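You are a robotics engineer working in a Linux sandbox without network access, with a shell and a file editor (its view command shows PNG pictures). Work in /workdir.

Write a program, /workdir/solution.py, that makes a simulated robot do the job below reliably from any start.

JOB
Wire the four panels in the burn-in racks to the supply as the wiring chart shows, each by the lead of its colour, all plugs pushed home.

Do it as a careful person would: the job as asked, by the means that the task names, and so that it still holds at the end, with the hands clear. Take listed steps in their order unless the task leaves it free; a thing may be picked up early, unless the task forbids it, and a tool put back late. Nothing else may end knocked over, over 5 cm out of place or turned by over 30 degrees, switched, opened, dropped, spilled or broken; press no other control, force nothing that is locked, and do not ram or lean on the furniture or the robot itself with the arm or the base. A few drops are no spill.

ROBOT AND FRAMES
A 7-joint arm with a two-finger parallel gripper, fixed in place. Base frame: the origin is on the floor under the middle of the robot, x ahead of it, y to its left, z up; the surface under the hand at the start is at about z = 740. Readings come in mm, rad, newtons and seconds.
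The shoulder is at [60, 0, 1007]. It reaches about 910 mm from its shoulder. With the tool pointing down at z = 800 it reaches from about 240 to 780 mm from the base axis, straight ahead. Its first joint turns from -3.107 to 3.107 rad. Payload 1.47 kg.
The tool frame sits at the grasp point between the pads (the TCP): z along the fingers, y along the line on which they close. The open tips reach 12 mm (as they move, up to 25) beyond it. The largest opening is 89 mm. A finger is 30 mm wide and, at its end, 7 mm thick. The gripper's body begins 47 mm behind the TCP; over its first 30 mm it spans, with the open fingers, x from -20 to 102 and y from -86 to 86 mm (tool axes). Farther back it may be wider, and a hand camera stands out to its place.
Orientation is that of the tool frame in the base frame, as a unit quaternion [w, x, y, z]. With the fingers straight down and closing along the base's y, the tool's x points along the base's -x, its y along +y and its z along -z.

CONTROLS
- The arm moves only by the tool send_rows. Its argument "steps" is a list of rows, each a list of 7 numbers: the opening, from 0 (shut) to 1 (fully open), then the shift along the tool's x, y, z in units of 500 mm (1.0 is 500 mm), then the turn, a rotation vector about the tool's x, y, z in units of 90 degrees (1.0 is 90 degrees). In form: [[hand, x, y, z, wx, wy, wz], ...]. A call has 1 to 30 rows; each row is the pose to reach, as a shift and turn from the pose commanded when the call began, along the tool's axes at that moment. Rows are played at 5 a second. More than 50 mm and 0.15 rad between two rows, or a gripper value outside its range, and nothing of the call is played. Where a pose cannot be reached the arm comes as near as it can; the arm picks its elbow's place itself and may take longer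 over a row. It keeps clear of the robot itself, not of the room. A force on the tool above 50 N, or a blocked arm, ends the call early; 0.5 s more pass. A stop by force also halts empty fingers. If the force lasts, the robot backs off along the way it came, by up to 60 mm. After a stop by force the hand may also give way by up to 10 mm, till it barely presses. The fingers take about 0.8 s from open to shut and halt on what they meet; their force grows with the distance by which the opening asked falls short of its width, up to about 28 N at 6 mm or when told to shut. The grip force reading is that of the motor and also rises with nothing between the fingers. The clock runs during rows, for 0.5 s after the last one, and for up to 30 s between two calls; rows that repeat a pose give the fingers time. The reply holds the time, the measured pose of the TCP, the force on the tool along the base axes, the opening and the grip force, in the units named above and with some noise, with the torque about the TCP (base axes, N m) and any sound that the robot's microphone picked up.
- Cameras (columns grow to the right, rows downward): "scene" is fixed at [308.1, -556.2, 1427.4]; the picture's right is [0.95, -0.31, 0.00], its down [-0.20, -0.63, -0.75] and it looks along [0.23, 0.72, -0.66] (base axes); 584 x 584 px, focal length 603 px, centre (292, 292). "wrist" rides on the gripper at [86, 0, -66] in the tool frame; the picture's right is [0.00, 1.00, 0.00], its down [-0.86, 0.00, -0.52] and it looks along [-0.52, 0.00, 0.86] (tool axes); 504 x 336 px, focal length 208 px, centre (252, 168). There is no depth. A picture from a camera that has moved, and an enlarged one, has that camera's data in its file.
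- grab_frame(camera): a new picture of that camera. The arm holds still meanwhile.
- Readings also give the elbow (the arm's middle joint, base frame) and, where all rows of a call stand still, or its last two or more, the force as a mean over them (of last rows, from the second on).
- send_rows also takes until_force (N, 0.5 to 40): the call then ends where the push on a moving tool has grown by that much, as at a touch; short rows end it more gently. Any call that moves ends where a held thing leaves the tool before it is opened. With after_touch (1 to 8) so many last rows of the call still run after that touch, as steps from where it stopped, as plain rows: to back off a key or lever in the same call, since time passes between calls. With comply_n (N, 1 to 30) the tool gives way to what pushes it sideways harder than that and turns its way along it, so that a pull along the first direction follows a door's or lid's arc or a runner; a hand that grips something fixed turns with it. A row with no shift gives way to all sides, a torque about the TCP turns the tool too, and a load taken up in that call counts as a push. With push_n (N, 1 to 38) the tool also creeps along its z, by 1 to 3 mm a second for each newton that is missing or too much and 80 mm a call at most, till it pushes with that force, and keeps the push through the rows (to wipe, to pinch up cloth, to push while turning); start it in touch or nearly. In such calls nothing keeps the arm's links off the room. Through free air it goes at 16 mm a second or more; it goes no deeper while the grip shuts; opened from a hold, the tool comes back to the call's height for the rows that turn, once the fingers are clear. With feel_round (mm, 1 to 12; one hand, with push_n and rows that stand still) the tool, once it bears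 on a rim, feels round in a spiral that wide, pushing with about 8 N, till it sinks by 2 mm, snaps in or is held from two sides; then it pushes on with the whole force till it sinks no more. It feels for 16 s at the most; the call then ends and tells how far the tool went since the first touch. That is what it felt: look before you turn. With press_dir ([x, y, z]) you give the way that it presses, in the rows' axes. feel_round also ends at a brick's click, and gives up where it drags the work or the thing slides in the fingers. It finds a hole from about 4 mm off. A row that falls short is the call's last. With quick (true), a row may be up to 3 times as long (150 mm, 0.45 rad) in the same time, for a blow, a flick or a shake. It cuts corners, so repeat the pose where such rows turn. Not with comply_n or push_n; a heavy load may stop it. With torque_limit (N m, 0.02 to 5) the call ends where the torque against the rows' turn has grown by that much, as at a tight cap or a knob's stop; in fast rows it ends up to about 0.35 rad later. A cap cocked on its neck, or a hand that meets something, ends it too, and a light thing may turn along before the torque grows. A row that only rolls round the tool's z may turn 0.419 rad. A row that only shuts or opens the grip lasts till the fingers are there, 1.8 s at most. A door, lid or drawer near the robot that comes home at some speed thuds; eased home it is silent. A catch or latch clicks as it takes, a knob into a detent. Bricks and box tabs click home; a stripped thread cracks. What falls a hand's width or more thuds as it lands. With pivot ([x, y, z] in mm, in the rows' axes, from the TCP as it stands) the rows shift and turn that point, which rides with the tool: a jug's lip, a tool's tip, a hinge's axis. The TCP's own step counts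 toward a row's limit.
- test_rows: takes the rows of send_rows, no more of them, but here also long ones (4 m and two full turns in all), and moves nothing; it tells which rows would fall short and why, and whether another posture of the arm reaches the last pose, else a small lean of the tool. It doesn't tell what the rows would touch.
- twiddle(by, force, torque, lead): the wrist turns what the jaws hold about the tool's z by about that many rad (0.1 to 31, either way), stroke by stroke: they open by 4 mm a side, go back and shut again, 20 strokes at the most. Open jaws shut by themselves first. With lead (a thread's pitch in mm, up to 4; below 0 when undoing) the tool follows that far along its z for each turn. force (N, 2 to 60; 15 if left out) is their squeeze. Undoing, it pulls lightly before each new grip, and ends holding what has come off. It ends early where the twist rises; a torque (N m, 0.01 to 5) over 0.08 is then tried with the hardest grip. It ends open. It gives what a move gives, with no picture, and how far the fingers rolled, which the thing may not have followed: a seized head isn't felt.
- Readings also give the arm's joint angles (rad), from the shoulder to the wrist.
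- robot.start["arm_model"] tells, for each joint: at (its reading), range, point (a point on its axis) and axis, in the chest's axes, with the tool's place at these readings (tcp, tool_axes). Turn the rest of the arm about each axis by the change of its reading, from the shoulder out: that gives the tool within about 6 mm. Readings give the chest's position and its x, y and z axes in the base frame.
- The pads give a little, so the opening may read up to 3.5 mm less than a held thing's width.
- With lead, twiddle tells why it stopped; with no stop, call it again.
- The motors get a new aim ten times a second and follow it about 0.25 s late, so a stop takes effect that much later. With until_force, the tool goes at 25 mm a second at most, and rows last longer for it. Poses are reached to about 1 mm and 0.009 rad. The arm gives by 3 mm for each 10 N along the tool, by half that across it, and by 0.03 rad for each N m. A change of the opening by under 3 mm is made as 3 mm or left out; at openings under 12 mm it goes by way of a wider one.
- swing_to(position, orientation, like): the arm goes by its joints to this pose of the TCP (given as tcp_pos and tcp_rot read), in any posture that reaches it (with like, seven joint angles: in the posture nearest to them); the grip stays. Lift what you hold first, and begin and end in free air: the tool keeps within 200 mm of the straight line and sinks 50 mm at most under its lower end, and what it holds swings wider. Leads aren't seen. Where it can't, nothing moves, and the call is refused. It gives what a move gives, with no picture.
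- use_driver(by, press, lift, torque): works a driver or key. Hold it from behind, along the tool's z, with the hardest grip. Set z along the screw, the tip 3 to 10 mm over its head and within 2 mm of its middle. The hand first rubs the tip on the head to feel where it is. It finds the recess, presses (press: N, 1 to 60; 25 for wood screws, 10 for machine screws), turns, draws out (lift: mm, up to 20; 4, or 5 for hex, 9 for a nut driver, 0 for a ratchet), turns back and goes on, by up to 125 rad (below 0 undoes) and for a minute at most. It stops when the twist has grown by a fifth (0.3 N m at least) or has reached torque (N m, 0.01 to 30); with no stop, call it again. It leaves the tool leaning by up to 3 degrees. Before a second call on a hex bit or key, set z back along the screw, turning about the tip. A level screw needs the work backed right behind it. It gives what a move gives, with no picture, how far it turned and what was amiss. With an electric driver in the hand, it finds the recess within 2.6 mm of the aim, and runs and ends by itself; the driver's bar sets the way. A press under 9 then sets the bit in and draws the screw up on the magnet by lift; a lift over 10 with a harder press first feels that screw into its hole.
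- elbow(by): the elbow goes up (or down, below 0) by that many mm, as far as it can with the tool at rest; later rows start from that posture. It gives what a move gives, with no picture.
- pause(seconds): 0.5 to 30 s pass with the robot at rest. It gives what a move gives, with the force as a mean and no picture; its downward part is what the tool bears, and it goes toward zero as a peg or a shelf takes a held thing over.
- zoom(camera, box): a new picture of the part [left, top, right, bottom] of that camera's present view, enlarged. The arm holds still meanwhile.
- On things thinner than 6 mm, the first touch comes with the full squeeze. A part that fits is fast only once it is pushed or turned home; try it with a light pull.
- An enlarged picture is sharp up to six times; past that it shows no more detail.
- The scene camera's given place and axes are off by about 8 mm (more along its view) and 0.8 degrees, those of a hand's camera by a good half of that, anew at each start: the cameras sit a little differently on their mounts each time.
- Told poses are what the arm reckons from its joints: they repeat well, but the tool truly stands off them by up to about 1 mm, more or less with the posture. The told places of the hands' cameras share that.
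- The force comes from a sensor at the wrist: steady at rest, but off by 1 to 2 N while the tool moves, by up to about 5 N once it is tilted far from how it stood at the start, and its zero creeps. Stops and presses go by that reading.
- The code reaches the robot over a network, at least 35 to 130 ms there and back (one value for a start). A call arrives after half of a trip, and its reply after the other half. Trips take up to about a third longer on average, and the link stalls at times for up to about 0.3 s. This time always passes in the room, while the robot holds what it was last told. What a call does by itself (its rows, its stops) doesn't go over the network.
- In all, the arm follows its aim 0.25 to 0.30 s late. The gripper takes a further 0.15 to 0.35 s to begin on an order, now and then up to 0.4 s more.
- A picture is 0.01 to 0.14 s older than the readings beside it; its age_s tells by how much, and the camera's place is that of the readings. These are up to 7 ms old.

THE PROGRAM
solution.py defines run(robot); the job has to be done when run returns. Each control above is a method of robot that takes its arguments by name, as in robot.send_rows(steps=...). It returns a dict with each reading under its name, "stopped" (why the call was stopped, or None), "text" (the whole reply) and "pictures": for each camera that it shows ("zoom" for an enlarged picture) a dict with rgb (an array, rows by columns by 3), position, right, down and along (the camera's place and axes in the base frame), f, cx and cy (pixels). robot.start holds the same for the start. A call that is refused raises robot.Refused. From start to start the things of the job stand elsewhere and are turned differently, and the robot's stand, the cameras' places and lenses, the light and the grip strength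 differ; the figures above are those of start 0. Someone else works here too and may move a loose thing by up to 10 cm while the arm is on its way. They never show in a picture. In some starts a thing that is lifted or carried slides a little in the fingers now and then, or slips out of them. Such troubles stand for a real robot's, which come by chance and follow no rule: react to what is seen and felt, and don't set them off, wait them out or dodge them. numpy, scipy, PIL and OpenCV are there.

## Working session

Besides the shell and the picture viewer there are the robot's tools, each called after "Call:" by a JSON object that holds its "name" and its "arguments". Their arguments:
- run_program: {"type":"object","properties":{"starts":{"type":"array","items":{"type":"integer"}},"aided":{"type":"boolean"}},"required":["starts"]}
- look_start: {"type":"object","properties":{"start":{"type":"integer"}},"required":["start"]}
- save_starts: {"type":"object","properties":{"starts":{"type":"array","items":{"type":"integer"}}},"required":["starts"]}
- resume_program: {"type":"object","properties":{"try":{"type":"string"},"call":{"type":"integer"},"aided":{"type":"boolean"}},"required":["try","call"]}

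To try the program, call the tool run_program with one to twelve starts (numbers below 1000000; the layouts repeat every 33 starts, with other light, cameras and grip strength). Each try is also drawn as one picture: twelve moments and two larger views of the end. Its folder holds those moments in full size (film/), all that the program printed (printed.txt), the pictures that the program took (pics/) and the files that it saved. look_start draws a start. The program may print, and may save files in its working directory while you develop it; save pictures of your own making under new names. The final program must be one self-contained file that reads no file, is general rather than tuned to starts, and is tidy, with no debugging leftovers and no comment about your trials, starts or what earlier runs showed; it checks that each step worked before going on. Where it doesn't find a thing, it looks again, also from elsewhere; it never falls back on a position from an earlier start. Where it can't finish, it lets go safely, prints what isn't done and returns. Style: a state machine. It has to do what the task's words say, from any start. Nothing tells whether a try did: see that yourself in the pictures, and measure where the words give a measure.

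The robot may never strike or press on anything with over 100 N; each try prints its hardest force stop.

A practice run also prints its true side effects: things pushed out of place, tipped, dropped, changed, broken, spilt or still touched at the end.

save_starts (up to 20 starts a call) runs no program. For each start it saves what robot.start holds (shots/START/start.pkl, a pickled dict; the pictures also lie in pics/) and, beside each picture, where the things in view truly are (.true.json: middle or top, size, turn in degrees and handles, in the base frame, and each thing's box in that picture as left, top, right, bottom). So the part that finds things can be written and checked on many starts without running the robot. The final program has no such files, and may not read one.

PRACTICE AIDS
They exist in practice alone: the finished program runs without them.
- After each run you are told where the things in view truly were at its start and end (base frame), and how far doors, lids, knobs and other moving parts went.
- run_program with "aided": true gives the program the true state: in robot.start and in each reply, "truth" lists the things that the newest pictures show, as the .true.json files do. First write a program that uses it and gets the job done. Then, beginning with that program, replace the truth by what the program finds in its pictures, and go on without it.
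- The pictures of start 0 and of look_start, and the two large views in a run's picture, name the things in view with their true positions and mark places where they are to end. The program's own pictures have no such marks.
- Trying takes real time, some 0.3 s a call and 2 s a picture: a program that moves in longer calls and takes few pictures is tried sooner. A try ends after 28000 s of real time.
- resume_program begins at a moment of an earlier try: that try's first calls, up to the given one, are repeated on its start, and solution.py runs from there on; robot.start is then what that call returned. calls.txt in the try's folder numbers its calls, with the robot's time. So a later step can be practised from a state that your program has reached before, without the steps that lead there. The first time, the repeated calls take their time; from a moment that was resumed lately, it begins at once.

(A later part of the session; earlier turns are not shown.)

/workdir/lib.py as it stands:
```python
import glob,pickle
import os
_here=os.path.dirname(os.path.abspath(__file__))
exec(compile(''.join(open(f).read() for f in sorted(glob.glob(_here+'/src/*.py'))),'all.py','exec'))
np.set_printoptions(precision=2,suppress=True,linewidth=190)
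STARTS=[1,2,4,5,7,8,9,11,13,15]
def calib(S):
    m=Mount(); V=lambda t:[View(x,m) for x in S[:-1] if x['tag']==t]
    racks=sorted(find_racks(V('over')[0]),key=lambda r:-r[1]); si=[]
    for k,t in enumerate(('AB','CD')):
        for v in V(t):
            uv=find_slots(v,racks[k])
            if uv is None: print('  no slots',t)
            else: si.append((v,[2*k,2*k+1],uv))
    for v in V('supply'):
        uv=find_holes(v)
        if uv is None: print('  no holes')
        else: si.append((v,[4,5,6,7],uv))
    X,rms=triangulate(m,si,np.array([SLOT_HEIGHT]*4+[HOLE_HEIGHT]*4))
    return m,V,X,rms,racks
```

```bash
cd /workdir && cat src/d_plug.py src/e_model.py
```

```text
# ---------------------------------------------------------------- plugs
# A plug's frame sits in the middle of its body: x toward the tip, y across its width.

def ring(radius, corners=8):
    angles = (np.arange(corners) + 0.5) * 2 * np.pi / corners
    return radius * np.stack([np.cos(angles), np.sin(angles)], axis=1)


def rounded_box(half_width, half_height, corner):
    return np.concatenate([grid([-half_width, half_width], [corner - half_height, half_height - corner]),
                           grid([corner - half_width, half_width - corner], [-half_height, half_height])])


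def solid_between(*sections):
    """Corner points of a solid through these sections, each (x, outline in y and z)."""
    return np.array([[x, y, z] for x, outline in sections for y, z in outline])


def outline_of(view, pose, corners, hidden_by=None):
    """Points along a part's outline in the picture: in the plug's frame, and their outward ways."""
    uv = view.project(pose.point(corners))
    hull = cv2.convexHull(uv.astype(np.float32), returnPoints=False).ravel()
    points, ways = [], []
    for a, b in zip(hull, np.roll(hull, -1)):
        count = int(round(np.linalg.norm(uv[b] - uv[a]) / view.pixels_per_mm(pose.at) / 1.5))
        for share in (np.arange(count) + 0.5) / max(count, 1):
            points.append(corners[a] + share * (corners[b] - corners[a]))
            ways.append(unit((uv[b] - uv[a])[::-1] * [1, -1]))
    points, ways = np.reshape(points, (-1, 3)), np.reshape(ways, (-1, 2))
    if hidden_by is not None and len(points):
        cover = cv2.convexHull(view.project(pose.point(hidden_by)).astype(np.float32))
        margin = 0.5 * view.pixels_per_mm(pose.at)
        free = [cv2.pointPolygonTest(cover, (float(u), float(v)), True) < -margin
                for u, v in view.project(pose.point(points))]
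        points, ways = points[free], ways[free]
    return points, ways


@dataclass(eq=False)
class Shape:
    kind: str
    width: float
    half_height: float
    tip_length: float
    body: np.ndarray
    tip: np.ndarray

    @property
    def opening(self):
        """How wide the fingers come down round the plug."""
        return self.width + 12

    def outline(self, view, pose):
        """The outline's points and outward ways, and how many of them, the first, belong to the body."""
        parts = [outline_of(view, pose, self.body), outline_of(view, pose, self.tip, self.body),
                 outline_of(view, pose, SLEEVE, self.body)]
        return *(np.concatenate(column) for column in zip(*parts)), len(parts[0][0])


def flat_shape(half_width, half_height, blade):
    end, side = rounded_box(half_width - 0.6, half_height - 0.6, 0.4), rounded_box(half_width, half_height, 0.9)
    return Shape("flat", 2 * half_width, half_height, 7.0,
                 solid_between((-12.9, end), (-12.3, side), (12.3, side), (12.9, end)),
                 solid_between((HALF_LENGTH, rounded_box(*blade, 0.2)), (19.8, rounded_box(*blade, 0.2))))


AXIS_HEIGHT, HALF_LENGTH, LEAD_THICKNESS = 6.0, 13.0, 4.0
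SLEEVE = solid_between((-HALF_LENGTH, ring(4.0)), (-22, ring(2.9)))
FLAT = flat_shape(7.5, 6.0, (5.1, 2.0))
FLAT_ON_EDGE = flat_shape(6.0, 7.5, (2.0, 5.1))
ROUND = Shape("round", 12.0, 6.0, 10.0,
              solid_between((-HALF_LENGTH, ring(6.0)), (HALF_LENGTH, ring(6.0))),
              solid_between((HALF_LENGTH, ring(2.6)), (21, ring(2.6)), (22.6, ring(1.5))))


class PlugFinder:
    """Finds and measures the lead of one colour, and its plugs, in one picture."""

    def __init__(self, view, colour):
        self.view, self.colour = view, colour
        self.rgb = rgb = cv2.GaussianBlur(view.rgb, (0, 0), 0.7)
        value = rgb.max(axis=2)
        plain = (value - rgb.min(axis=2) < 0.25 * value) & (value > 0.45 * np.percentile(value, 75))
        self.grey = float(np.median(value[plain])) if plain.any() else 100.0
        self.own = tone(rgb, colour, self.grey)
        self.dark = tone(rgb, "black", self.grey)
        self.root = np.sqrt(rgb / self.grey).astype(np.float32)

    def others(self):
        """How much each pixel is of the colour of another lead."""
        return np.max([tone(self.rgb, colour, self.grey) for colour in COLOURS if colour != self.colour], axis=0)

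    def thin(self):
        """How much each pixel is of the colour, in something no thicker than a lead."""
        size = int(9 * self.view.f / (self.view.eye.at[2] - TABLE))
        return self.own * ~grown(cv2.erode(self.own, np.ones((size, size))) > 0.4, size * 0.7 + 1)

    def cluttered(self, points):
        """Whether another lead is seen at each point."""
        return (sample(self.others, self.view.project(points)) > 0.5) & self.view.sees(points)

    def probe(self, image, places, axes, local):
        """The image's values at these local points, for each place and each of the axes."""
        return sample(image, self.view.project(places[:, None, None] + np.einsum("aij,pj->api", axes, local)))

    def like_plug(self, places, axes):
        """How much the picture looks like a plug at each place, with each of these axes."""
        body = self.probe(self.own, places, axes, grid(np.linspace(-9, 9, 5), [-3.5, 0, 3.5], [3.5])).mean(axis=-1)
        sleeve = self.probe(self.dark, places, axes, grid([-16, -18.5], [0], [1])).mean(axis=-1)
        neck = self.probe(self.dark, places, axes, grid([-18], [-8, 8], [0])).min(axis=-1)
        flanks = self.probe(self.own, places, axes, grid([-8, 0, 8], [-12, 12], [0])).mean(axis=-1)
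        lead = self.probe(self.own, places, axes, grid([-26], [-4, -2, 0, 2, 4], [0])).max(axis=-1)
        return body ** 2 * sleeve * (1 - 0.5 * neck) * (1 - 0.5 * flanks) * (0.6 + 0.4 * lead)

    def patches(self, room, height, thinnest, thickest):
        """Places at that height over the open bench that lie this deep (mm) within the colour."""
        depth = cv2.distanceTransform((self.own > 0.4).astype(np.uint8), cv2.DIST_L2, 3)
        pixels = np.argwhere(depth > 0)[:, ::-1]
        places = self.view.on_level(pixels, TABLE + height)
        thickness = depth[pixels[:, 1], pixels[:, 0]] * self.view.eye.local(places)[:, 2] / self.view.f
        places = thinned(places[(thickness > thinnest) & (thickness < thickest)], 1.5)
        return places[room.open_bench(places, self.view.eye.at)]

    def plugs(self, room):
        """Rough poses of the plugs on the bench, the likeliest first."""
        places = self.patches(room, AXIS_HEIGHT + 3.5, 3, 14) - 3.5 * UP
        if not len(places):
            return []
        axes = np.array([turn(UP, yaw) for yaw in range(0, 360, 8)])
        scores = np.concatenate([self.like_plug(places[k:k + 200], axes) for k in range(0, len(places), 200)])
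        found = []
        while scores.max() > 0.25 and len(found) < 4:
            k, a = np.unravel_index(scores.argmax(), scores.shape)
            found.append(Pose(places[k], axes[a]))
            scores[np.linalg.norm(places - places[k], axis=1) < 20] = 0
        return found

    def coloured(self, pose):
        """How much of the top of a plug's body has the right colour."""
        return float(sample(self.own, self.view.project(pose.point(grid(np.arange(-10, 11, 2), [-2, 0, 2], [5])))).mean())

    def shows(self, pose):
        """Whether a plug's colour and its dark sleeve are seen where they would be, in light or in shade."""
        own = tone(self.rgb, self.colour, 0.5 * self.grey)
        body = sample(own, self.view.project(pose.point(grid(np.arange(-10, 5, 2), [-2, 0, 2], [0]))))
        sleeve = sample(self.dark, self.view.project(pose.point(grid([-19, -20, -21], [-1, 0, 1], [0]))))
        return body.mean() > 0.5 and sleeve.mean() > 0.4

    def contrast(self, outline, places, axes, gap):
        """How well an outline lies on the picture's edges and round the colour, for many poses."""
        points, ways, inner = outline
        scale = self.view.pixels_per_mm(places[0])
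        uv = self.view.project(places[:, None] + points @ axes.transpose(0, 2, 1))
        step = ways * max(gap * scale, 1.0)
        edges = np.linalg.norm(sample(self.root, uv - step) - sample(self.root, uv + step), axis=-1)
        filled = sample(self.own, uv[:, :inner] - ways[:inner] * 1.5 * scale).mean(axis=1)
        return (edges / (edges + 0.3)).mean(axis=1), filled


@dataclass
class Sighting:
    shape: Shape
    pose: Pose
    contrast: float
    coloured: float

    @property
    def sure(self):
        return self.contrast > 0.27 and self.coloured > 0.4


def fit_plug(finders, shape, pose, spread):
    """Move the pose till the plug's outline lies on the pictures' edges.

    spread: how far it may be off, along and about its own axes.
    """
    chance = np.random.default_rng(0)
    spread = np.array(spread, float) + 1e-3
    moved, scatter, best = np.zeros(6), np.eye(6), pose
    for gap in (1.8, 1.5, 1.2, 1.0, 0.8, 0.6, 0.5, 0.4, 0.3, 0.3, 0.3, 0.3):
        tries = moved + chance.normal(size=(400, 6)) @ scatter.T
        tries[0] = moved
        places = pose.point(tries[:, :3] * spread[:3])
        axes = pose.axes @ Rotation.from_rotvec(np.radians(tries[:, 3:] * spread[3:])).as_matrix()
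        contrast, filled = np.mean([finder.contrast(shape.outline(finder.view, best), places, axes, gap)
                                    for finder in finders], axis=0)
        elite = tries[np.argsort(-(contrast + 0.15 * filled - 0.002 * (tries ** 2).sum(axis=1)))[:24]]
        scatter = np.linalg.cholesky((elite - moved).T @ (elite - moved) / len(elite) + 1e-6 * np.eye(6))
        moved = elite.mean(axis=0)
        best = pose @ Pose(moved[:3] * spread[:3], Rotation.from_rotvec(np.radians(moved[3:] * spread[3:])).as_matrix())
    return Sighting(shape, best, float(contrast[0]), max(finder.coloured(best) for finder in finders))


def on_its_nose(pose, pitch):
    """The pose of a lying plug once its lead holds its tail up by that angle."""
    return (pose @ Pose(np.zeros(3), turn([0, 1, 0], pitch))).shifted(HALF_LENGTH * np.sin(np.radians(pitch)) * UP)


def fit_in_space(finders, plug):
    """Measure a plug from several places: it may lie flat on the bench, or be propped up by a lead."""
    shape = plug.shape
    flat = fit_plug(finders, shape, plug.pose, [0.8, 0.8, 1.5, 0, 0, 2])
    propped = max((fit_plug(finders, shape, on_its_nose(plug.pose, pitch), [1.2, 0.8, 1.5, 5, 4, 2]) for pitch in (0, 12, 24)),
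                  key=lambda sighting: sighting.contrast)
    if propped.contrast < flat.contrast + 0.025:
        return flat if flat.pose.at[2] > plug.pose.at[2] + 1.2 else replace(flat, pose=plug.pose)
    sunk = max(TABLE - propped.pose.point(shape.body)[:, 2].min(), 0)
    return replace(propped, pose=propped.pose.shifted(sunk * UP))


def identify(finders, pose, kinds):
    """The best fitting shape of these kinds for a plug that lies about there."""
    fits = [fit_plug(finders[:1], shape, pose.shifted((shape.half_height - AXIS_HEIGHT) * UP), [3, 2.5, 0, 0, 0, 8])
            for shape in (ROUND, FLAT, FLAT_ON_EDGE) if shape.kind in kinds]
    if len(finders) > 1:
        fits = [fit_in_space(finders, plug) for plug in fits]
    return max(fits, key=lambda sighting: sighting.contrast)


# ---------------------------------------------------------------- leads

def lead_points(finders, room, bare):
    """Points on a lead, clear of the fixtures, that pictures from several places agree on; bare: without its plugs."""
    (view, mask), *others = [(finder.view, finder.thin if bare else finder.own) for finder in finders]
    pixels = np.argwhere(mask > 0.6)[:20000, ::-1]
    if not len(pixels):
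        return np.zeros((0, 3))
    places = np.array([view.on_level(pixels, TABLE + height) for height in range(-4, 120, 2)])
    agree = np.min([sample(mask, view.project(places)) * view.sees(places) for view, mask in others], axis=0)
    best = ndimage.gaussian_filter1d(agree, 1.5, axis=0).argmax(axis=0), np.arange(len(pixels))
    places = thinned(places[best][agree[best] > 0.5], 2)
    return places[room.distance(places, room.plates) > 3]


def find_pinches(own, others):
    """Poses along a lead where it runs straight and the fingers can take it by itself."""
    everything, found = np.concatenate([own, others]), []
    for point in thinned(own, 8):
        near = own[np.linalg.norm(own - point, axis=1) < 20]
        middle = near.mean(axis=0)
        pose = Pose(middle, turn(UP, yaw_of(np.linalg.svd(near - middle, full_matrices=False)[2][0])))
        along, across, above = pose.local(everything).T
        between = (np.abs(along) < 20) & (np.abs(across) < 15) & (above > -16)
        stray = (np.abs(across) > 6) | (np.arange(len(everything)) >= len(own))
        if np.ptp(pose.local(near)[:, 0]) > 27 and (between & stray).sum() < 3:
            found.append(pose)
    return found
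# ---------------------------------------------------------------- the arm and the room, as models

JOINT_MARGINS = np.array([[0.1, 1.0, 0.1, 0.5, 0.1, 0.1, 0.25], [0.1, 0.1, 0.1, 0.35, 0.1, 0.1, 0.25]])
POSTURE_PULL = np.array([0.1, 0.0, 1.2, 0.0, 0.05, 0.0, 0.0])
FULL_OPENING = 89.0
WRIST = np.array([0.0, 0.0, -250.0])


class Chain:
    """The arm's kinematics, from the model that the robot gives."""

    def __init__(self, start):
        model = start["arm_model"]
        chest = Pose(np.array(start["chest position"]), np.array(start["chest axes"]).T)
        self.rest = np.array(model["at"])
        self.low, self.high = np.array(model["range"]).T + JOINT_MARGINS * [[1], [-1]]
        self.points = chest.point(model["point"])
        self.ways = np.array([unit(chest.axes @ axis) for axis in model["axis"]])
        self.tool = chest @ Pose(np.array(model["tcp"]), Rotation.from_matrix(np.array(model["tool_axes"]).T).as_matrix())

    def forward(self, joints):
        """The tool's pose and its Jacobian, with shifts in units of 300 mm."""
        swings = Rotation.from_rotvec(self.ways * (joints - self.rest)[:, None]).as_matrix()
        link, points, ways = Pose(np.zeros(3), np.eye(3)), [], []
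        for point, way, swing in zip(self.points, self.ways, swings):
            points.append(link.point(point))
            ways.append(link.axes @ way)
            link = link @ Pose(point - swing @ point, swing)
        tool = link @ self.tool
        return tool, np.vstack([np.cross(ways, tool.at - np.array(points)).T / 300, np.transpose(ways)])

    def solve_near(self, pose, start):
        """Joint angles near the given ones and clear of their limits, and whether they reach the pose."""
        joints = start
        for step in range(50):
            tool, jacobian = self.forward(joints)
            miss = np.r_[(pose.at - tool.at) / 300, rotvec(pose.axes @ tool.axes.T)]
            if step > 15 and np.linalg.norm(miss) < 1e-3:
                return joints, True
            damping = 1e-4 if step < 40 else 1e-2
            inverse = jacobian.T @ np.linalg.inv(jacobian @ jacobian.T + damping * np.eye(6))
            pull = POSTURE_PULL * (start - joints) * (step < 15)
            change = inverse @ miss + pull - inverse @ jacobian @ pull
            change /= max(1.0, np.abs(change).max() / 0.4)
            joints = np.clip(joints + change, self.low, self.high)
        return joints, False

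    def solve(self, pose):
        """Joint angles that reach the pose with the elbow up, or None."""
        outward = yaw_of(pose.point(WRIST) - self.points[0])
        roll = (outward - yaw_of(pose.axes[:, 1]) + 270) % 360 - 180
        lean = np.arcsin(np.clip(pose.axes[:, 2] @ heading(outward), -1, 1))
        found = []
        for angle in np.radians([roll, -roll]):
            joints, reached = self.solve_near(pose, np.array([np.radians(outward), 0.4, 0, 1.7, 0, 1.05 - lean ** 3, angle]))
            found += [joints] if reached else []
            if reached and strain(joints) < 0.3:
                break
        return min(found, key=strain, default=None)


def strain(joints):
    """How far a posture is from having the elbow straight up and the wrist bent forward."""
    return abs(joints[2]) + max(0.4 - joints[5], 0)


def loft(first, last, steps):
    """Points on the skin between two outlines."""
    rims = [np.concatenate([np.linspace(a, b, 4, endpoint=False) for a, b in zip(rim, np.roll(rim, -1, axis=0))])
            for rim in (np.array(first, float), np.array(last, float))]
    return np.linspace(*rims, steps).reshape(-1, 3)


def section(xs, ys, z):
    return [[xs[0], ys[0], z], [xs[1], ys[0], z], [xs[1], ys[1], z], [xs[0], ys[1], z]]


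def side_view(corners, y):
    return [[x, y, z] for x, z in corners]


PAD = [(16, -16), (16, 21), (14.8, 23.8), (12, 25), (-12, 25), (-14.8, 23.8), (-16, 21), (-16, -16)]
CAMERA_BOX = [(92, -102), (111, -90), (99, -68), (79, -80)]
HAND_BODY = np.concatenate([
    loft(section((-24, 24), (-52, 52), -48), section((-38, 38), (-45, 45), -156), 10),
    loft(section((-45, 45), (-45, 45), -156), section((-50, 50), (-50, 50), -300), 8),
    loft(section((-55, -31), (-17, 17), -86), section((-55, -31), (-17, 17), -123), 4),
    loft(section((30, 45), (-10, 10), -125), section((85, 100), (-10, 10), -95), 5),
    loft(side_view(CAMERA_BOX, -21), side_view(CAMERA_BOX, 21), 5)])


@functools.lru_cache
def hand_points(opening):
    """Points on the hand's skin, in the tool's frame."""
    half = opening / 2
    finger = np.concatenate([
        loft(side_view(PAD, half), side_view(PAD, half + 7), 2),
        loft(section((-8, 8), (half + 7, half + 14), 15), section((-10, 10), (half + 7, half + 16), -12), 4),
        loft(section((-10, 10), (half + 7, half + 16), -12), section((-12, 12), (40, max(60, half + 42)), -45), 5)])
    return np.concatenate([finger, finger * [1, -1, 1], HAND_BODY])


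@dataclass
class Box:
    pose: Pose
    low: tuple
    high: tuple

    def distance(self, points):
        """From each point to the box; below 0 inside it."""
        local = self.pose.local(points)
        beyond = np.maximum(self.low - local, local - self.high)
        return np.linalg.norm(np.maximum(beyond, 0), axis=-1) + np.minimum(beyond.max(axis=-1), 0)


class Room:
    """The fixtures on the bench, the plugs in them and the space that their leads may take, as boxes."""

    def __init__(self):
        self.fixtures, self.plates, self.plugs, self.leads = [], [], {}, []

    def add_rack(self, base):
        self.plates.append(Box(base, (-110, -100, 0), (250, 72, 4)))
        self.fixtures += [Box(base, (-88, -86, 0), (230, 58, 29)), Box(base, (-53, -100, 0), (-38, 72, 37))]
        self.fixtures += [Box(base, (-9, y - 9, 0), (9, y + 9, SLOT_HEIGHT)) for y in (-SLOT_PITCH / 2, SLOT_PITCH / 2)]

    def add_supply(self, base):
        """The supply, and the chart on its stand behind it."""
        self.fixtures += [Box(base, (0, -103, 0), (110, 103, 86)), Box(base, (130, -175, 0), (400, 175, 330))]

    def add_plug(self, name, socket, toward):
        """A plug in its socket, with a lead that arches from it down toward that place."""
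        self.plugs[name] = Box(socket, (-65, -8, -8), (0, 8, 8))
        ends = np.array([socket.point([-55, 0, 0]), toward])
        self.leads.append(Box(Pose(np.zeros(3), np.eye(3)), ends.min(axis=0) - [50, 25, 100], ends.max(axis=0) + 25))

    def distance(self, points, more=()):
        """From each point to the nearest fixture or plug, or to one of these further boxes."""
        boxes = [*self.fixtures, *self.plugs.values(), *more]
        return np.min([box.distance(points) for box in boxes] + [np.full(np.shape(points)[:-1], 1000.0)], axis=0)

    def open_bench(self, places, eye):
        """Whether each place lies on the bare bench, with no box between it and the eye."""
        rays = (eye - places) / (eye - places)[:, 2:]
        sight = places[:, None] + rays[:, None] * np.arange(0, 90, 8)[:, None]
        return ((self.distance(sight).min(axis=1) > 2) & (self.distance(places * [1, 1, 0] + TABLE * UP, self.plates) > 2)
                & (np.linalg.norm(places[:, :2], axis=1) < 900) & (places[:, 0] > 220))

    def clearance(self, pose, opening):
        """How far the hand stays from the fixtures and the plugs in them, and its body from the bench."""
        return min(self.distance(pose.point(hand_points(opening))).min(), pose.point(HAND_BODY)[:, 2].min() - TABLE)

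    def headroom(self, pose, points, more=()):
        """How far these points of the tool stay from the boxes and from the leads on the bench."""
        return min(self.distance(pose.point(points), more).min(), pose.point(points)[:, 2].min() - TABLE - 15)
```

```bash
cd /workdir && cat dbg.py sm.py ed.py pv.py; ls runs | tail -20
```

```text
# ======== development only
import pickle, time
np.set_printoptions(precision=1, suppress=True, linewidth=200)
LOG=[]; LINES=[]; CALLS=[]; CAP=760
RESUME=None; HOOK=lambda W:None
class Stop(BaseException): pass
_print=print
def log(*a):
    LINES.append(' '.join(str(x) for x in a))
def print(*a):
    log('!!',*a)
class Spy:
    def __init__(s,r): s.r=r; s.start=r.start; s.Refused=r.Refused; s.n=0; s.truth={}; s.tag=''; s.last=r.start; s.npic=0
    def __getattr__(s,name):
        f=getattr(s.r,name)
        def call(**k):
            if s.n>=CAP: raise Stop()
            s.n+=1
            try: d=f(**k)
            except s.Refused as e:
                s.n-=1; CALLS.append((s.n,s.tag,name,k,None)); log('      #%d REFUSED'%s.n,name,str(e)[:40],np.array(k.get('position',[])),np.round(s.last['joint angles'],1),np.round(k.get('like',[]),1)); raise
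            CALLS.append((s.n,s.tag,name,k,{a:b for a,b in d.items() if a not in('pictures','truth')}))
            if 'tcp_pos' in d: s.last=d
            t=d.get('truth')
            if t: s.truth={x['name']:x for x in (t['things'] if isinstance(t,dict) else t)}
            for c,p in (d.get('pictures') or {}).items():
                LOG.append(dict(p,n=s.n,tag=s.tag,tcp=s.last['tcp_pos'],rot=s.last['tcp_rot'],w=s.last['gripper_width'],truth=s.truth,held=W.held and (W.held.at,W.held.axes),task=W.task and W.task.name,mount=(W.arm.mount.error.at,W.arm.mount.error.axes)))
            if d.get('heard') not in(None,'snap') or (d.get('stopped') and 'until_force' not in k and 'feel_round' not in k): log('      #%d'%s.n,'heard',d.get('heard'),(d.get('stopped') or '')[:150],d['wrist_force'])
            if name=='swing_to':
                dq=np.array(d['joint angles'])-k['like']
                if np.abs(dq).max()>0.3: log('      #%d swing dq'%s.n,dq,np.array(k['like']))
            if name in('send_rows','swing_to'):
                extra=[l for l in d['text'].split('\n') if l.split(':')[0] not in('clock','tcp_pos','tcp_rot','wrist_force','wrist_torque','gripper_width','grasp_force','joint angles','elbow','chest position','chest axes',"joints allow a turn about the tool's z of",'stops so far','mean force','heard','stopped','truth')]; extra=[e[:110] for e in extra]
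                if extra and not d['stopped']: log('      #%d'%s.n,str(extra)[:120],np.round(d['joint angles'],1))
            return d
        return call
def pdiff(a,b):
    return '%s %s'%(a.local(b.at),np.degrees(rotvec(a.axes.T@b.axes)))
_fit=fit_plug
def fit_plug(finders,shape,pose,spread):
    r=_fit(finders,shape,pose,spread)
    if W.robot.tag not in('search',) and list(spread)!=[3,2.5,0,0,0,8]: log('      fit#%d'%W.robot.n,shape.kind,shape.width,'%.2f %.2f'%(r.contrast,r.coloured),pdiff(pose,r.pose))
    LOG[-1].setdefault('fits',[]).append((shape.kind,shape.width,pose.at,pose.axes,r.pose.at,r.pose.axes,r.contrast,r.coloured))
    return r
SHOTS=0
def shots(s):
    s.arm.picture(); v=View(s.robot.start['pictures']['scene'],Mount()); u=np.clip(v.project(s.task.socket.at+[0,0,30]),60,524).astype(int)
    s.robot.zoom(camera='scene',box=[int(u[0])-60,int(u[1])-60,int(u[0])+60,int(u[1])+60])
import io
SNAPS={}
def _ids():
    g=globals(); return {k:v for k,v in g.items() if isinstance(v,type) and v.__module__==Pose.__module__ or k in('ROUND','FLAT','FLAT_ON_EDGE')}
def snap(s,name):
    ids={id(v):k for k,v in _ids().items()}; ids[id(s.robot)]='robot'
    class P(pickle.Pickler):
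        def persistent_id(_,o): return ids.get(id(o))
    d=dict(s.__dict__)
    if d.get('bench') is not None: d['bench']=d['bench'].view, d['bench'].colour
    if s.held is None and name!='grasp': d['bench']=None
    b=io.BytesIO(); P(b).dump(d); SNAPS.setdefault(s.robot.n,(name,b.getvalue()))
def unsnap(spy,path,n):
    z=pickle.load(open(path+'/snaps.pkl','rb')); name,b=z[n]; ids=dict(_ids(),robot=spy); spy.start=z['start']; spy.n=n
    class U(pickle.Unpickler):
        def persistent_load(_,k): return ids[k]
    w=Wiring(spy); w.__dict__.update(U(io.BytesIO(b)).load())
    if w.bench is not None: w.bench=PlugFinder(*w.bench)
    return w,name
def wrap(name):
    f=getattr(Wiring,name)
    def g(s):
        s.robot.tag=name; n=s.robot.n
        if name not in('choose',): log('#%d %s %s'%(n,name,s.task.name if s.task and name in('locate','search','tow') else ''))
        snap(s,name)
        try:
            r=f(s)
            if name=='release' and s.task.kind=='flat' and SHOTS: shots(s)
        finally:
            if name=='survey' and s.tasks: log('   mount',s.arm.mount.error.at,[t.socket.at for t in s.tasks[::4]])
            if name=='locate' and s.plug and s.task.seen: 
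                t=s.robot.truth.get('%s %s plug'%(s.task.kind,s.task.colour))
                log('   at',s.plug.pose.at,'yaw %.0f'%yaw_of(s.plug.pose.axes[:,0]),t and (t['centre'],t['yaw']),s.plug.shape.width,'tilt',s.task.plan and round(np.degrees(np.arccos(min(1,-s.task.plan.grip.axes[2,2])))))
            if name=='grasp': log('   width',s.arm.width)
        return r
    g.__name__=name; setattr(Wiring,name,g)
for _n in STATES: wrap(_n)
def run(robot):
    global W
    global CAP
    t=time.process_time()
    if RESUME:
        W,name=unsnap(Spy(robot),*RESUME[:2]); CAP=RESUME[1]+RESUME[2]; first=[getattr(W,name)]; survey=W.survey
        def once():
            del W.__dict__['survey']; HOOK(W); return first[0]
        once.__name__='resume'; W.survey=once
    else: W=Wiring(Spy(robot))
    SNAPS['start']=W.robot.start
    try: W.run()
    except Stop: log('!! CAP')
    except Exception:
        import traceback; log(traceback.format_exc()); _print('CRASH',traceback.format_exc()[-200:])
    finally:
        pickle.dump(LOG,open('log.pkl','wb')); pickle.dump(SNAPS,open('snaps.pkl','wb')); pickle.dump(CALLS,open('calls.pkl','wb')); open('log.txt','w').write('\n'.join(LINES)+'\n')
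    _print('done',sum(t.done for t in W.tasks),'fails',[t.failures for t in W.tasks],'calls',W.robot.n,'clock',W.robot.last['clock'],'cpu %.0f'%(time.process_time()-t))

_pt=plan_tow
def plan_tow(arm,task,grip,plug,cl):
    log('   pinch',grip.at,'plug',plug); r=_pt(arm,task,grip,plug,cl); log('   to',r[0][-1].at,r[1]); return r
_pl=plan_lay_down
def plan_lay_down(*a):
    r=_pl(*a); log('   lay',r[0].at,round(yaw_of(r[0].axes[:,0])),len(r[1])); return r
_cov=covered
def covered(f,p):
    r=_cov(f,p)
    if r: log('   covered')
    return r
_cr=crowded
def crowded(f,p):
    r=_cr(f,p)
    if r: log('   crowded')
    return r
_grip=Arm.grip
def grip(s,o):
    _grip(s,o)
    if o==0 and W.robot.tag=='tow': log('   pinched',s.width,s.pose.at,W.robot.last['grasp_force'])
Arm.grip=grip

_press=Arm.press
def press(s,target,way,most):
    if most==30: log('      felt',pdiff(W.task.plan.seat,s.pose@W.held),s.sounds)
    _press(s,target,way,most); log('      press'+'2'*(most==30),pdiff(W.task.plan.seat,s.pose@W.held),s.sounds)
Arm.press=press
_so=Wiring.sticks_out
def sticks_out(s,task):
    r=_so(s,task); log('   out',task.name,r,s.robot.truth.get('%s %s plug'%(task.kind,task.colour),{}).get('centre')); return r
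Wiring.sticks_out=sticks_out

_bo=block_offset
def block_offset(v,b):
    r=_bo(v,b); log('      block %.1f'%r); return r
"""sm.py RUN [starts]: short account"""
import sys,glob,re
run=int(sys.argv[1]); ds=sorted(glob.glob(f'runs/{run:03d}_start*'),key=lambda d:int(d.split('start')[1]))
for d in ds:
    if sys.argv[2:] and d.split('start')[1] not in sys.argv[2:]: continue
    print('==',d.split('start')[1]); cur=''; n=''; seen={}
    for l in open(d+'/log.txt'):
        l=l.rstrip(); out=None
        m=re.match(r'#(\d+) (\w+) ?(.*)',l)
        if m:
            n=m[1]
            if m[3]: cur=re.sub(r' lead to (channel|panel) ','',m[3])
            if m[2] in('tow','lay_down','push_home'): out=m[2].upper()
        elif l.startswith('!!') and 'chart:' not in l or re.search('REFUSED|Traceback|Error|heard (pop|thud)|covered|swing dq|left the|limit|blocked|snag',l): out=re.sub(' +',' ',l.strip())[:130]
        if out:
            k=(cur,re.sub(r'[-\d. ]','',out)); seen[k]=seen.get(k,0)+1
            if seen[k]<3: print(' ',n,cur,out)
    print('   repeats',{k[0]+' '+k[1][-25:]:v for k,v in seen.items() if v>2})
def sub(f,a,b):
    f='src/'+f if '/' not in f and f[1]=='_' else f
    s=open(f).read(); assert s.count(a)==1,(f,a,s.count(a)); open(f,'w').write(s.replace(a,b))
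def between(f,a,b,new):
    f='src/'+f if '/' not in f and f[1]=='_' else f
    s=open(f).read(); i=s.index(a); j=s.index(b,i) if b else len(s); open(f,'w').write(s[:i]+new+s[j:])
"""pv.py RUN start:n[r] ... : pictures (r: raw) from several starts"""
from ov import *
ims=[]; cache={}
for a in sys.argv[2:]:
    s,n=a.split(':'); raw=n.endswith('r'); n=int(n.rstrip('r'))
    L=cache.setdefault(s,None) or loadlog(sys.argv[1],s); cache={s:L}
    p=min((p for p in L if p['n']>=n),key=lambda p:p['n'])
    im=crop(p,p.get('fits'),size=480 if raw else 320,raw=raw); cv2.putText(im,'s'+s,(im.shape[1]-40,im.shape[0]-8),0,0.5,(0,255,255)); ims.append(im)
mont(ims,'v/a.png',3 if any(a.endswith('r') for a in sys.argv[2:]) else 4)
027_start11
027_start2
027_start4
027_start5
027_start8
027_start9
028_start0
028_start11
028_start2
028_start4
028_start8
028_start9
029_start0
029_start11
029_start12
029_start13
029_start2
029_start4
029_start8
029_start9
```

```bash
cd /workdir && python sm.py 29; grep -v 'fit#' runs/029_start8/log.txt | head -90
```

```text
== 0
  242 whiteB LAY_DOWN
  273 whiteB !! carry: the plug has slid in the fingers
  278 whiteB LAY_DOWN
  383 redC #389 REFUSED swing_to it found no way there; nothing moved [295.9 -37. 896.8] [-0.7 -0.6 0.3 2.8 1. 0.7 -1.2] [-1.2 -0.9 0.7 2.8 0
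  428 redC #470 swing dq [ 0.4 -0. -0.4 0. 0. -0. 0. ] [-0.7 0. 0. 2.4 1.5 0.9 -2.2]
   repeats {}
== 2
  241 whiteB LAY_DOWN
  367 redC !! carry: the pose is out of reach
  367 redC LAY_DOWN
   repeats {}
== 4
  242 whiteB LAY_DOWN
  242 whiteB #244 heard thud the held thing left the tool; the commanded pose is now the measured one [0.4, 0.8, 1.0]
  242 whiteB !! lay_down: a move ended early: the held thing left the tool; the commanded pose is now the measured one
  382 redC #413 swing dq [ 0.4 0. -0.4 -0. -0. 0. 0. ] [-0.7 0. 0. 2.4 1.5 0.9 -2.2]
   repeats {}
== 8
  49 yellow3 TOW
  49 yellow3 !! tow: the lead does not come freely
  92 blue2 #101 heard None stopped in row 1: the held thing left the tool; the commanded pose is now the measured one [-0.1, -0.2, 1.3]
  92 blue2 !! insert: the plug did not snap in; it stayed -4.7 mm short
  112 white1 !! grasp: the fingers closed to 0.0 mm
  170 yellow3 !! locate: what lies there does not look like a plug
  176 blue2 !! locate: what lies there does not look like a plug
  226 yellow3 !! grasp: the fingers closed to 9.9 mm
  247 blue2 !! locate: what lies there does not look like a plug
  259 yellow3 TOW
  292 yellow3 !! grasp: the plug has slid in the fingers
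  302 yellow3 LAY_DOWN
  316 yellow3 !! grasp: the fingers closed to 0.0 mm
  334 yellow3 #343 heard None stopped in row 3: the held thing left the tool; the commanded pose is now the measured one [-0.4, 0.2, -0.4]
  334 yellow3 !! grasp: a move ended early: stopped in row 3: the held thing left the tool; the commanded pose is now the measured one
  360 yellow3 !! tow: the fingers missed the lead
  388 yellow3 #397 heard None stopped in row 4: the held thing left the tool; the commanded pose is now the measured one [-0.3, 0.1, -0.1]
  388 yellow3 !! grasp: a move ended early: stopped in row 4: the held thing left the tool; the commanded pose is now the measured one
  510 blue2 !! locate: the plug there is the lead's other end
  525 blue2 !! locate: the plug there is the lead's other end
  620 yellowA !! grasp: something is under the fingers
  628 blueD !! locate: what lies there does not look like a plug
  645 yellowA !! grasp: something is under the fingers
  673 yellowA TOW
  694 yellowA #696 heard thud [0.3, 0.2, -0.1]
  717 yellowA #717 REFUSED swing_to it found no way there; nothing moved [429.5 294.5 927.9] [ 0.1 0.2 0.5 2.4 -2.6 0.1 2.5] [-0.8 -0.2 1.2 2.3 
  760 whiteB !! CAP
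   repeats {'yellow3 TOW': 3, 'blue2 theredoesnotlooklikeaplug': 8, 'yellow3 rasp:thefingersclosedtomm': 3, "blue2 gthereisthelead'sotherend": 5, 'yellowA omethingisunderthefingers': 3}
== 9
  336 redC !! carry: the plug has slid in the fingers
  343 redC LAY_DOWN
  377 redC LAY_DOWN
   repeats {}
== 11
  123 white1 !! carry: the plug has slid in the fingers
  127 white1 LAY_DOWN
  362 redC LAY_DOWN
   repeats {}
== 12
  206 yellowA #216 heard snap stopped in row 1: the force on the tool passed its limit at 50 N (the readings are from after the stop); the comma
  343 redC !! carry: the pose is out of reach
  343 redC LAY_DOWN
  397 redC #418 swing dq [-0.5 -0. 0.5 -0. -0. 0. 0. ] [ 0.4 0. -0.9 2.4 -2. -0.4 1.8]
   repeats {}
== 13
  239 whiteB LAY_DOWN
  277 whiteB #287 heard snap stopped in row 1: the force on the tool passed its limit at 50 N (the readings are from after the stop); the comma
  290 blueD #295 swing dq [ 0.3 0. -0.3 -0. 0. -0. -0. ] [-0. 0. -0. 2.2 -0.6 1.1 2. ]
  346 redC LAY_DOWN
  398 redC #419 swing dq [-0.3 -0. 0.3 0. 0. 0. -0. ] [-0.1 0. -0.4 2.7 -1.3 -0.6 1.1]
  398 redC #429 swing dq [ 0.4 -0. -0.4 0. 0. -0. -0. ] [-0.7 0. 0. 2.4 1.5 0.9 -2.2]
   repeats {}
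#0 survey 
!! chart: A yellow 3, B white 1, C red 4, D blue 2
   mount [ 0.3 -1.   0.4] [array([654.5, 106.2, 780.3]), array([684.9, 485.2, 775.6])]
#34 search yellow lead to channel 3
#43 locate yellow lead to channel 3
   at [613.1  34.1 746. ] yaw -80 ([614.0, 33.0, 746.0], 13.0) 12.0 tilt None
#49 tow yellow lead to channel 3
   pinch [590.4 143.2 765.8] plug [613.1  34.1 746. ]
   to [440.  223.2 768. ] [515.  141.3 746. ]
   pinched 2.6 [590.3 142.9 765.8] 27.8
!! tow: the lead does not come freely
#66 recover 
#69 locate blue lead to channel 2
   crowded
   at [577.  302.1 748.6] yaw 72 ([578.0, 302.0, 748.0], -148.0) 12.0 tilt 0
#78 grasp 
   width 11.2
#88 carry 
#92 insert 
      #101 heard None stopped in row 1: the held thing left the tool; the commanded pose is now the measured one [-0.1, -0.2, 1.3]
      press [ 4.8 -1.2  4.5] [-0.  -0.1  0.2] []
!! insert: the plug did not snap in; it stayed -4.7 mm short
#102 recover 
#105 locate white lead to channel 1
   crowded
   at [562.3 -88.5 747.8] yaw -84 ([563.0, -89.0, 746.0], -8.0) 12.0 tilt 0
#112 grasp 
   width 0.0
!! grasp: the fingers closed to 0.0 mm
#119 recover 
#122 locate red lead to channel 4
   at [442.4 352.4 746. ] yaw 94 ([443.0, 353.0, 746.0], 6.0) 12.0 tilt 0
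#130 grasp 
   width 11.6
#139 carry 
#143 insert 
      press [ 0.2 -0.6 -0.5] [0.2 0.1 0.2] ['snap']
#153 release 
#155 search yellow lead to channel 3
#170 locate yellow lead to channel 3
!! locate: what lies there does not look like a plug
#176 recover 
#176 locate blue lead to channel 2
!! locate: what lies there does not look like a plug
#182 recover 
#182 locate white lead to channel 1
   crowded
   at [561.  -87.1 746. ] yaw -74 ([562.0, -88.0, 747.0], -21.0) 12.0 tilt 0
#188 grasp 
   width 11.9
#197 carry 
#202 insert 
      press [-0.8 -0.1  0.2] [ 0.   0.1 -0.1] ['snap']
#212 release 
#214 search yellow lead to channel 3
#220 locate yellow lead to channel 3
   crowded
   at [496.4 102.2 746. ] yaw 59 ([497.0, 102.0, 746.0], -30.0) 12.0 tilt 0
#226 grasp 
   width 9.9
!! grasp: the fingers closed to 9.9 mm
#234 recover 
#237 search blue lead to channel 2
#247 locate blue lead to channel 2
!! locate: what lies there does not look like a plug
#252 recover 
#252 locate yellow lead to channel 3
   at [493.8 101.4 746. ] yaw 61 ([495.0, 101.0, 746.0], -29.0) 12.0 tilt 0
#259 tow yellow lead to channel 3
   pinch [475.2 147.9 765.8] plug [493.8 101.4 746. ]
   to [440.  207.9 768. ] [462.2 163.9 746. ]
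   pinched 2.6 [475.5 148.1 765.3] 27.8
#279 search yellow lead to channel 3
#286 locate yellow lead to channel 3
   crowded
   at [493.3 110.9 746. ] yaw -1 ([495.0, 111.0, 748.0], -92.0) 12.0 tilt 0
#292 grasp 
   width 11.9
!! grasp: the plug has slid in the fingers
#302 recover 
#302 lay_down 
   lay [480.  214.7 746. ] 18 3
#308 locate yellow lead to channel 3
   crowded
   at [477.7 211.6 751. ] yaw 16 ([478.0, 212.0, 751.0], -76.0) 12.0 tilt 0
#316 grasp 
   width 0.0
!! grasp: the fingers closed to 0.0 mm
#324 recover 
#327 locate yellow lead to channel 3
```

```bash
cd /workdir && ls runs/029_start8 runs/029_start8/film && python pv.py 29 8:34r 8:47r 8:52r 8:75r 8:109r 8:223r && cat ov.py | head -40
```

```text
runs/029_start8:
calls.pkl
calls.txt
film
film.png
log.pkl
log.txt
pics
printed.txt
snaps.pkl
solution.py

runs/029_start8/film:
00_0s.png
01_38s.png
02_74s.png
03_110s.png
04_156s.png
05_225s.png
06_350s.png
07_486s.png
08_632s.png
09_740s.png
10_867s.png
11_1004s.png
"""ov.py RUN START n1 n2 ... : crops of the pictures of these calls with the best fit"""
import sys
from lib import *
from tools import mont
def loadlog(run,start): return pickle.load(open(glob.glob(f'runs/{int(run):03d}_start{start}')[0]+'/log.pkl','rb'))
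def viewof(p):
    m=Mount(); m.error=Pose(*p['mount']); return View(p,m)
def shape_of(kind,w): return ROUND if kind=='round' else FLAT if w==15 else FLAT_ON_EDGE
def crop(p,fits,size=372,mm=34,raw=False):
    v=viewof(p); im=np.clip(v.rgb*min(2.5,225/np.percentile(v.rgb,99.5)),0,255).astype(np.uint8)
    if not fits or raw:
        im=cv2.resize(im,(size,size*2//3),interpolation=cv2.INTER_AREA); cv2.putText(im,str(p['n']),(4,16),0,0.5,(0,255,255)); return im
    f=max(fits,key=lambda f:f[6]); sh=shape_of(f[0],f[1]); P=Pose(f[4],f[5]); P0=Pose(f[2],f[3])
    c=v.project(P.at); k=size/(2*mm*v.pixels_per_mm(P.at))
    im=cv2.warpAffine(im,np.array([[k,0,size/2-k*c[0]],[0,k,size/2-k*c[1]]]),(size,size),flags=cv2.INTER_CUBIC)
    for Q,col in ((P0,(0,255,255)),(P,(255,0,255))):
        for q in v.project(Q.point(sh.outline(v,Q)[0])): cv2.circle(im,tuple(int(round(a)) for a in (q-c)*k+size/2),1,col,-1)
    cv2.putText(im,'%d %s%d %.2f %.2f'%(p['n'],f[0],f[1],f[6],f[7]),(4,16),0,0.5,(0,255,255)); return im
if __name__=='__main__':
    L=loadlog(sys.argv[1],sys.argv[2]); ims=[]
    for a in sys.argv[3:]:
        n=int(a.rstrip('r')); i=max(k for k,p in enumerate(L) if p['n']<=n); p=L[i]
        fits=p.get('fits') or (L[i+1].get('fits') if p['tag']=='locate' and i+1<len(L) and L[i+1]['tag']=='locate' else None)
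        ims.append(crop(p,fits,raw=a.endswith('r')))
    mont(ims,'v/a.png',min(4,len(ims)))
```

View /workdir/v/a.png

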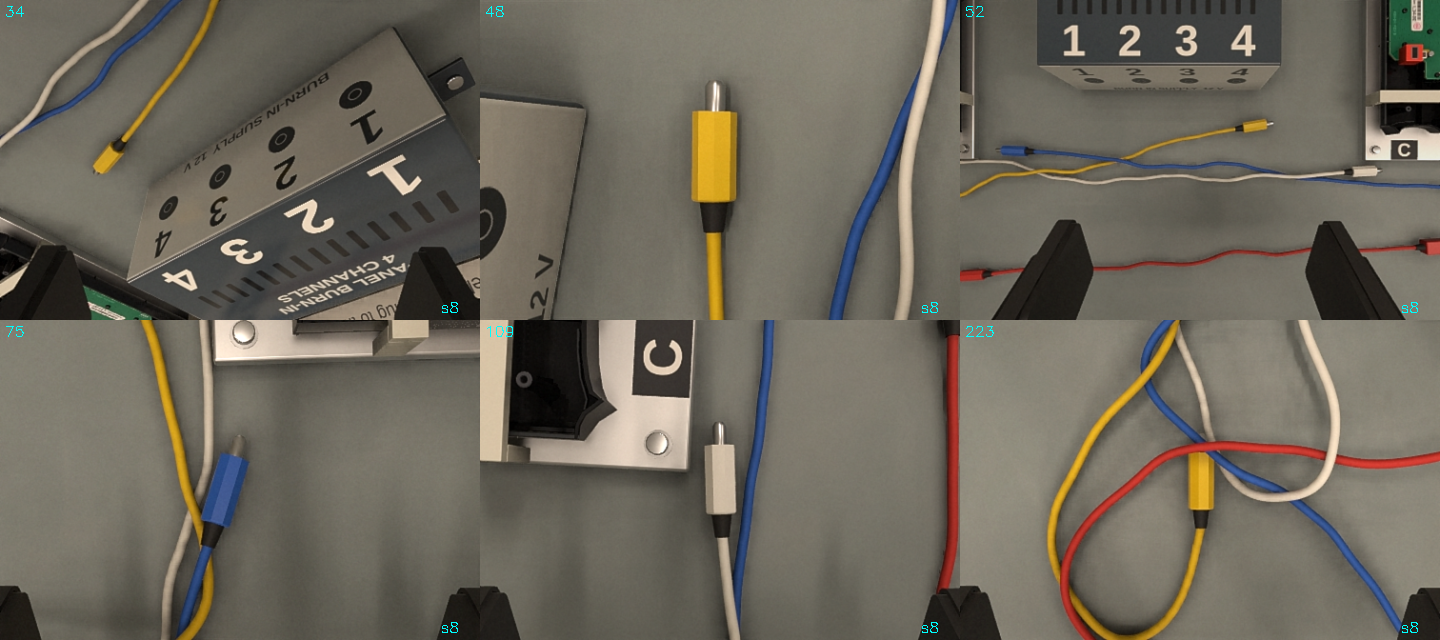

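```bash
cd /workdir && cat cl.py | head -20; python cl.py 29 8 58 68; python cl.py 29 8 80 103
```

```text
"""cl.py RUN START from to"""
import pickle,sys,numpy as np
np.set_printoptions(precision=1,suppress=True,linewidth=200)
for n,tag,name,k,r in pickle.load(open(f'runs/{int(sys.argv[1]):03d}_start{sys.argv[2]}/calls.pkl','rb')):
    if int(sys.argv[3])<=n<=int(sys.argv[4]) and (r is None or 'tcp_pos' in r):
        if r is None: print(n,'REFUSED',np.array(k.get('position',[]))); continue
        st=np.array(k['steps'][-1]) if 'steps' in k else None
        print(n,name[:5],'' if st is None else '%d %s %s'%(len(k['steps']),st[1:4]*500,st[4:]*90),[a for a in k if a not in('steps','position','orientation','like','press_dir','pivot')] or '','->',np.array(r['tcp_pos']),np.array(r['wrist_force']),r['gripper_width'],r.get('heard') or '',(r['stopped'] or '')[:45])
58 swing   -> [566.  152.5 876.4] [ 0.2 -0.1 -0.1] 15.8  
59 swing   -> [590.5 142.7 810.8] [-0.1  0.2 -0.3] 15.8  
60 send_ 13 [ 0.  0. 39.] [0. 0. 0.] ['until_force'] -> [590.2 142.9 771.7] [ 0.  -0.1  0.1] 15.8  
61 send_ 2 [0. 0. 6.] [0. 0. 0.]  -> [590.4 143.  765.7] [ 0.2  0.  -0.3] 15.8  
62 send_ 3 [0. 0. 0.] [0. 0. 0.]  -> [590.3 142.9 765.8] [-0.1 -0.3  0.2] 2.6  
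63 send_ 2 [  0.   0. -30.] [0. 0. 0.] ['until_force'] -> [590.3 142.8 796.3] [ 0.   0.1 -0.2] 2.6  
64 send_ 7 [ 24.5   2.2 -99.3] [0. 0. 0.] ['until_force'] -> [595.5 118.8 895.4] [ 0.  -0.1 -0.2] 2.3  
65 send_ 8 [-86.9  71.   22.9] [0. 0. 0.] ['until_force'] -> [502.6 181.8 872.1] [-0.1  0.2  0. ] 1.3  
66 send_ 9 [-57.9  47.3 104.2] [0. 0. 0.] ['until_force'] -> [441.3 223.  770.6] [-0.1  0.1  1.6] 0.0  stopped in row 9: the force on the tool chang
67 send_ 3 [0. 0. 0.] [0. 0. 0.]  -> [441.  222.7 770.1] [0.3 0.2 0.4] 28.1  
68 send_ 3 [  0.   0. -30.] [0. 0. 0.] ['until_force'] -> [440.3 222.5 800.1] [-0.3  0.   0. ] 28.1  
80 swing   -> [506.6 309.8 816.7] [-0.2  0.4 -0.2] 24.8  
81 swing   -> [575.5 297.2 812.7] [-0.1  0.   0.2] 24.8  
82 send_ 2 [ 3.6  0.  25.8] [0. 0. 0.]  -> [575.4 296.9 787.4] [-0.3  0.1 -0.1] 24.4  
84 send_ 3 [1.1 0.  7.9] [0. 0. 0.] ['until_force'] -> [575.1 297.  779.2] [-0.6  0.2 -0.1] 24.4  
85 send_ 2 [0.8 0.  5.9] [0. 0. 0.]  -> [575.2 297.2 773.6] [-0.6  0.1 -0.2] 24.4  
86 send_ 3 [0. 0. 0.] [0. 0. 0.]  -> [575.1 297.1 773.4] [-0.3  0.2  0.1] 11.2  
87 send_ 4 [ -5.5   0.  -39.6] [0. 0. 0.]  -> [574.9 297.1 812.9] [-0.3  0.  -0.3] 11.2  
89 swing   -> [592.7 226.7 858. ] [-0.3  0.   0. ] 11.2  
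90 swing   -> [614.1 154.3 904.6] [0.1 0.2 0.2] 11.2  
92 send_ 20 [ -0.   0. 100.] [0. 0. 0.] ['until_force'] -> [614.8 154.1 804.2] [ 0.1  0.2 -0.4] 11.2  
93 send_ 1 [2.  0.2 0. ] [0. 0. 0.]  -> [616.7 154.  804.2] [ 0.   0.4 -0.2] 11.2  
94 send_ 1 [2.  0.1 0. ] [0. 0. 0.]  -> [618.5 153.8 804.2] [ 0.1  0.1 -0.6] 11.2  
95 send_ 1 [ 2. -0.  0.] [0. 0. 0.]  -> [620.2 153.7 804.2] [-0.3 -0.2 -0.4] 11.2  
96 send_ 1 [ 2.  -0.1  0. ] [0. 0. 0.]  -> [622.6 154.2 803.8] [-0.2  0.1  0. ] 11.2  
97 send_ 1 [ 2.   0.2 -0.2] [0. 0. 0.]  -> [624.2 153.4 804.7] [-2.7 -0.2  1.4] 10.9  
98 send_ 1 [ 2.  -0.3  0.4] [0. 0. 0.]  -> [625.1 153.5 804.7] [-5.2 -1.6  2.9] 10.9  
99 send_ 1 [ 3.5  0.6 -1.1] [0. 0. 0.]  -> [626.7 153.5 805.1] [-8.8 -2.   3.5] 10.9  
100 send_ 1 [ 3.5  0.8 -1.4] [0. 0. 0.]  -> [629.  153.3 805. ] [-10.2  -0.8   2.8] 10.9  
101 send_ 1 [ 3.5  0.3 -1.1] [0. 0. 0.]  -> [637.5 152.6 808.5] [-0.1 -0.2  1.3] 0.0  stopped in row 1: the held thing left the too
102 send_ 1 [0. 0. 0.] [0. 0. 0.]  -> [637.4 152.6 808.6] [-0.2 -0.2  0.7] 0.0  
103 send_ 3 [0. 0. 0.] [0. 0. 0.]  -> [637.4 152.6 808.6] [-0.1  0.2  0.2] 28.1  
```

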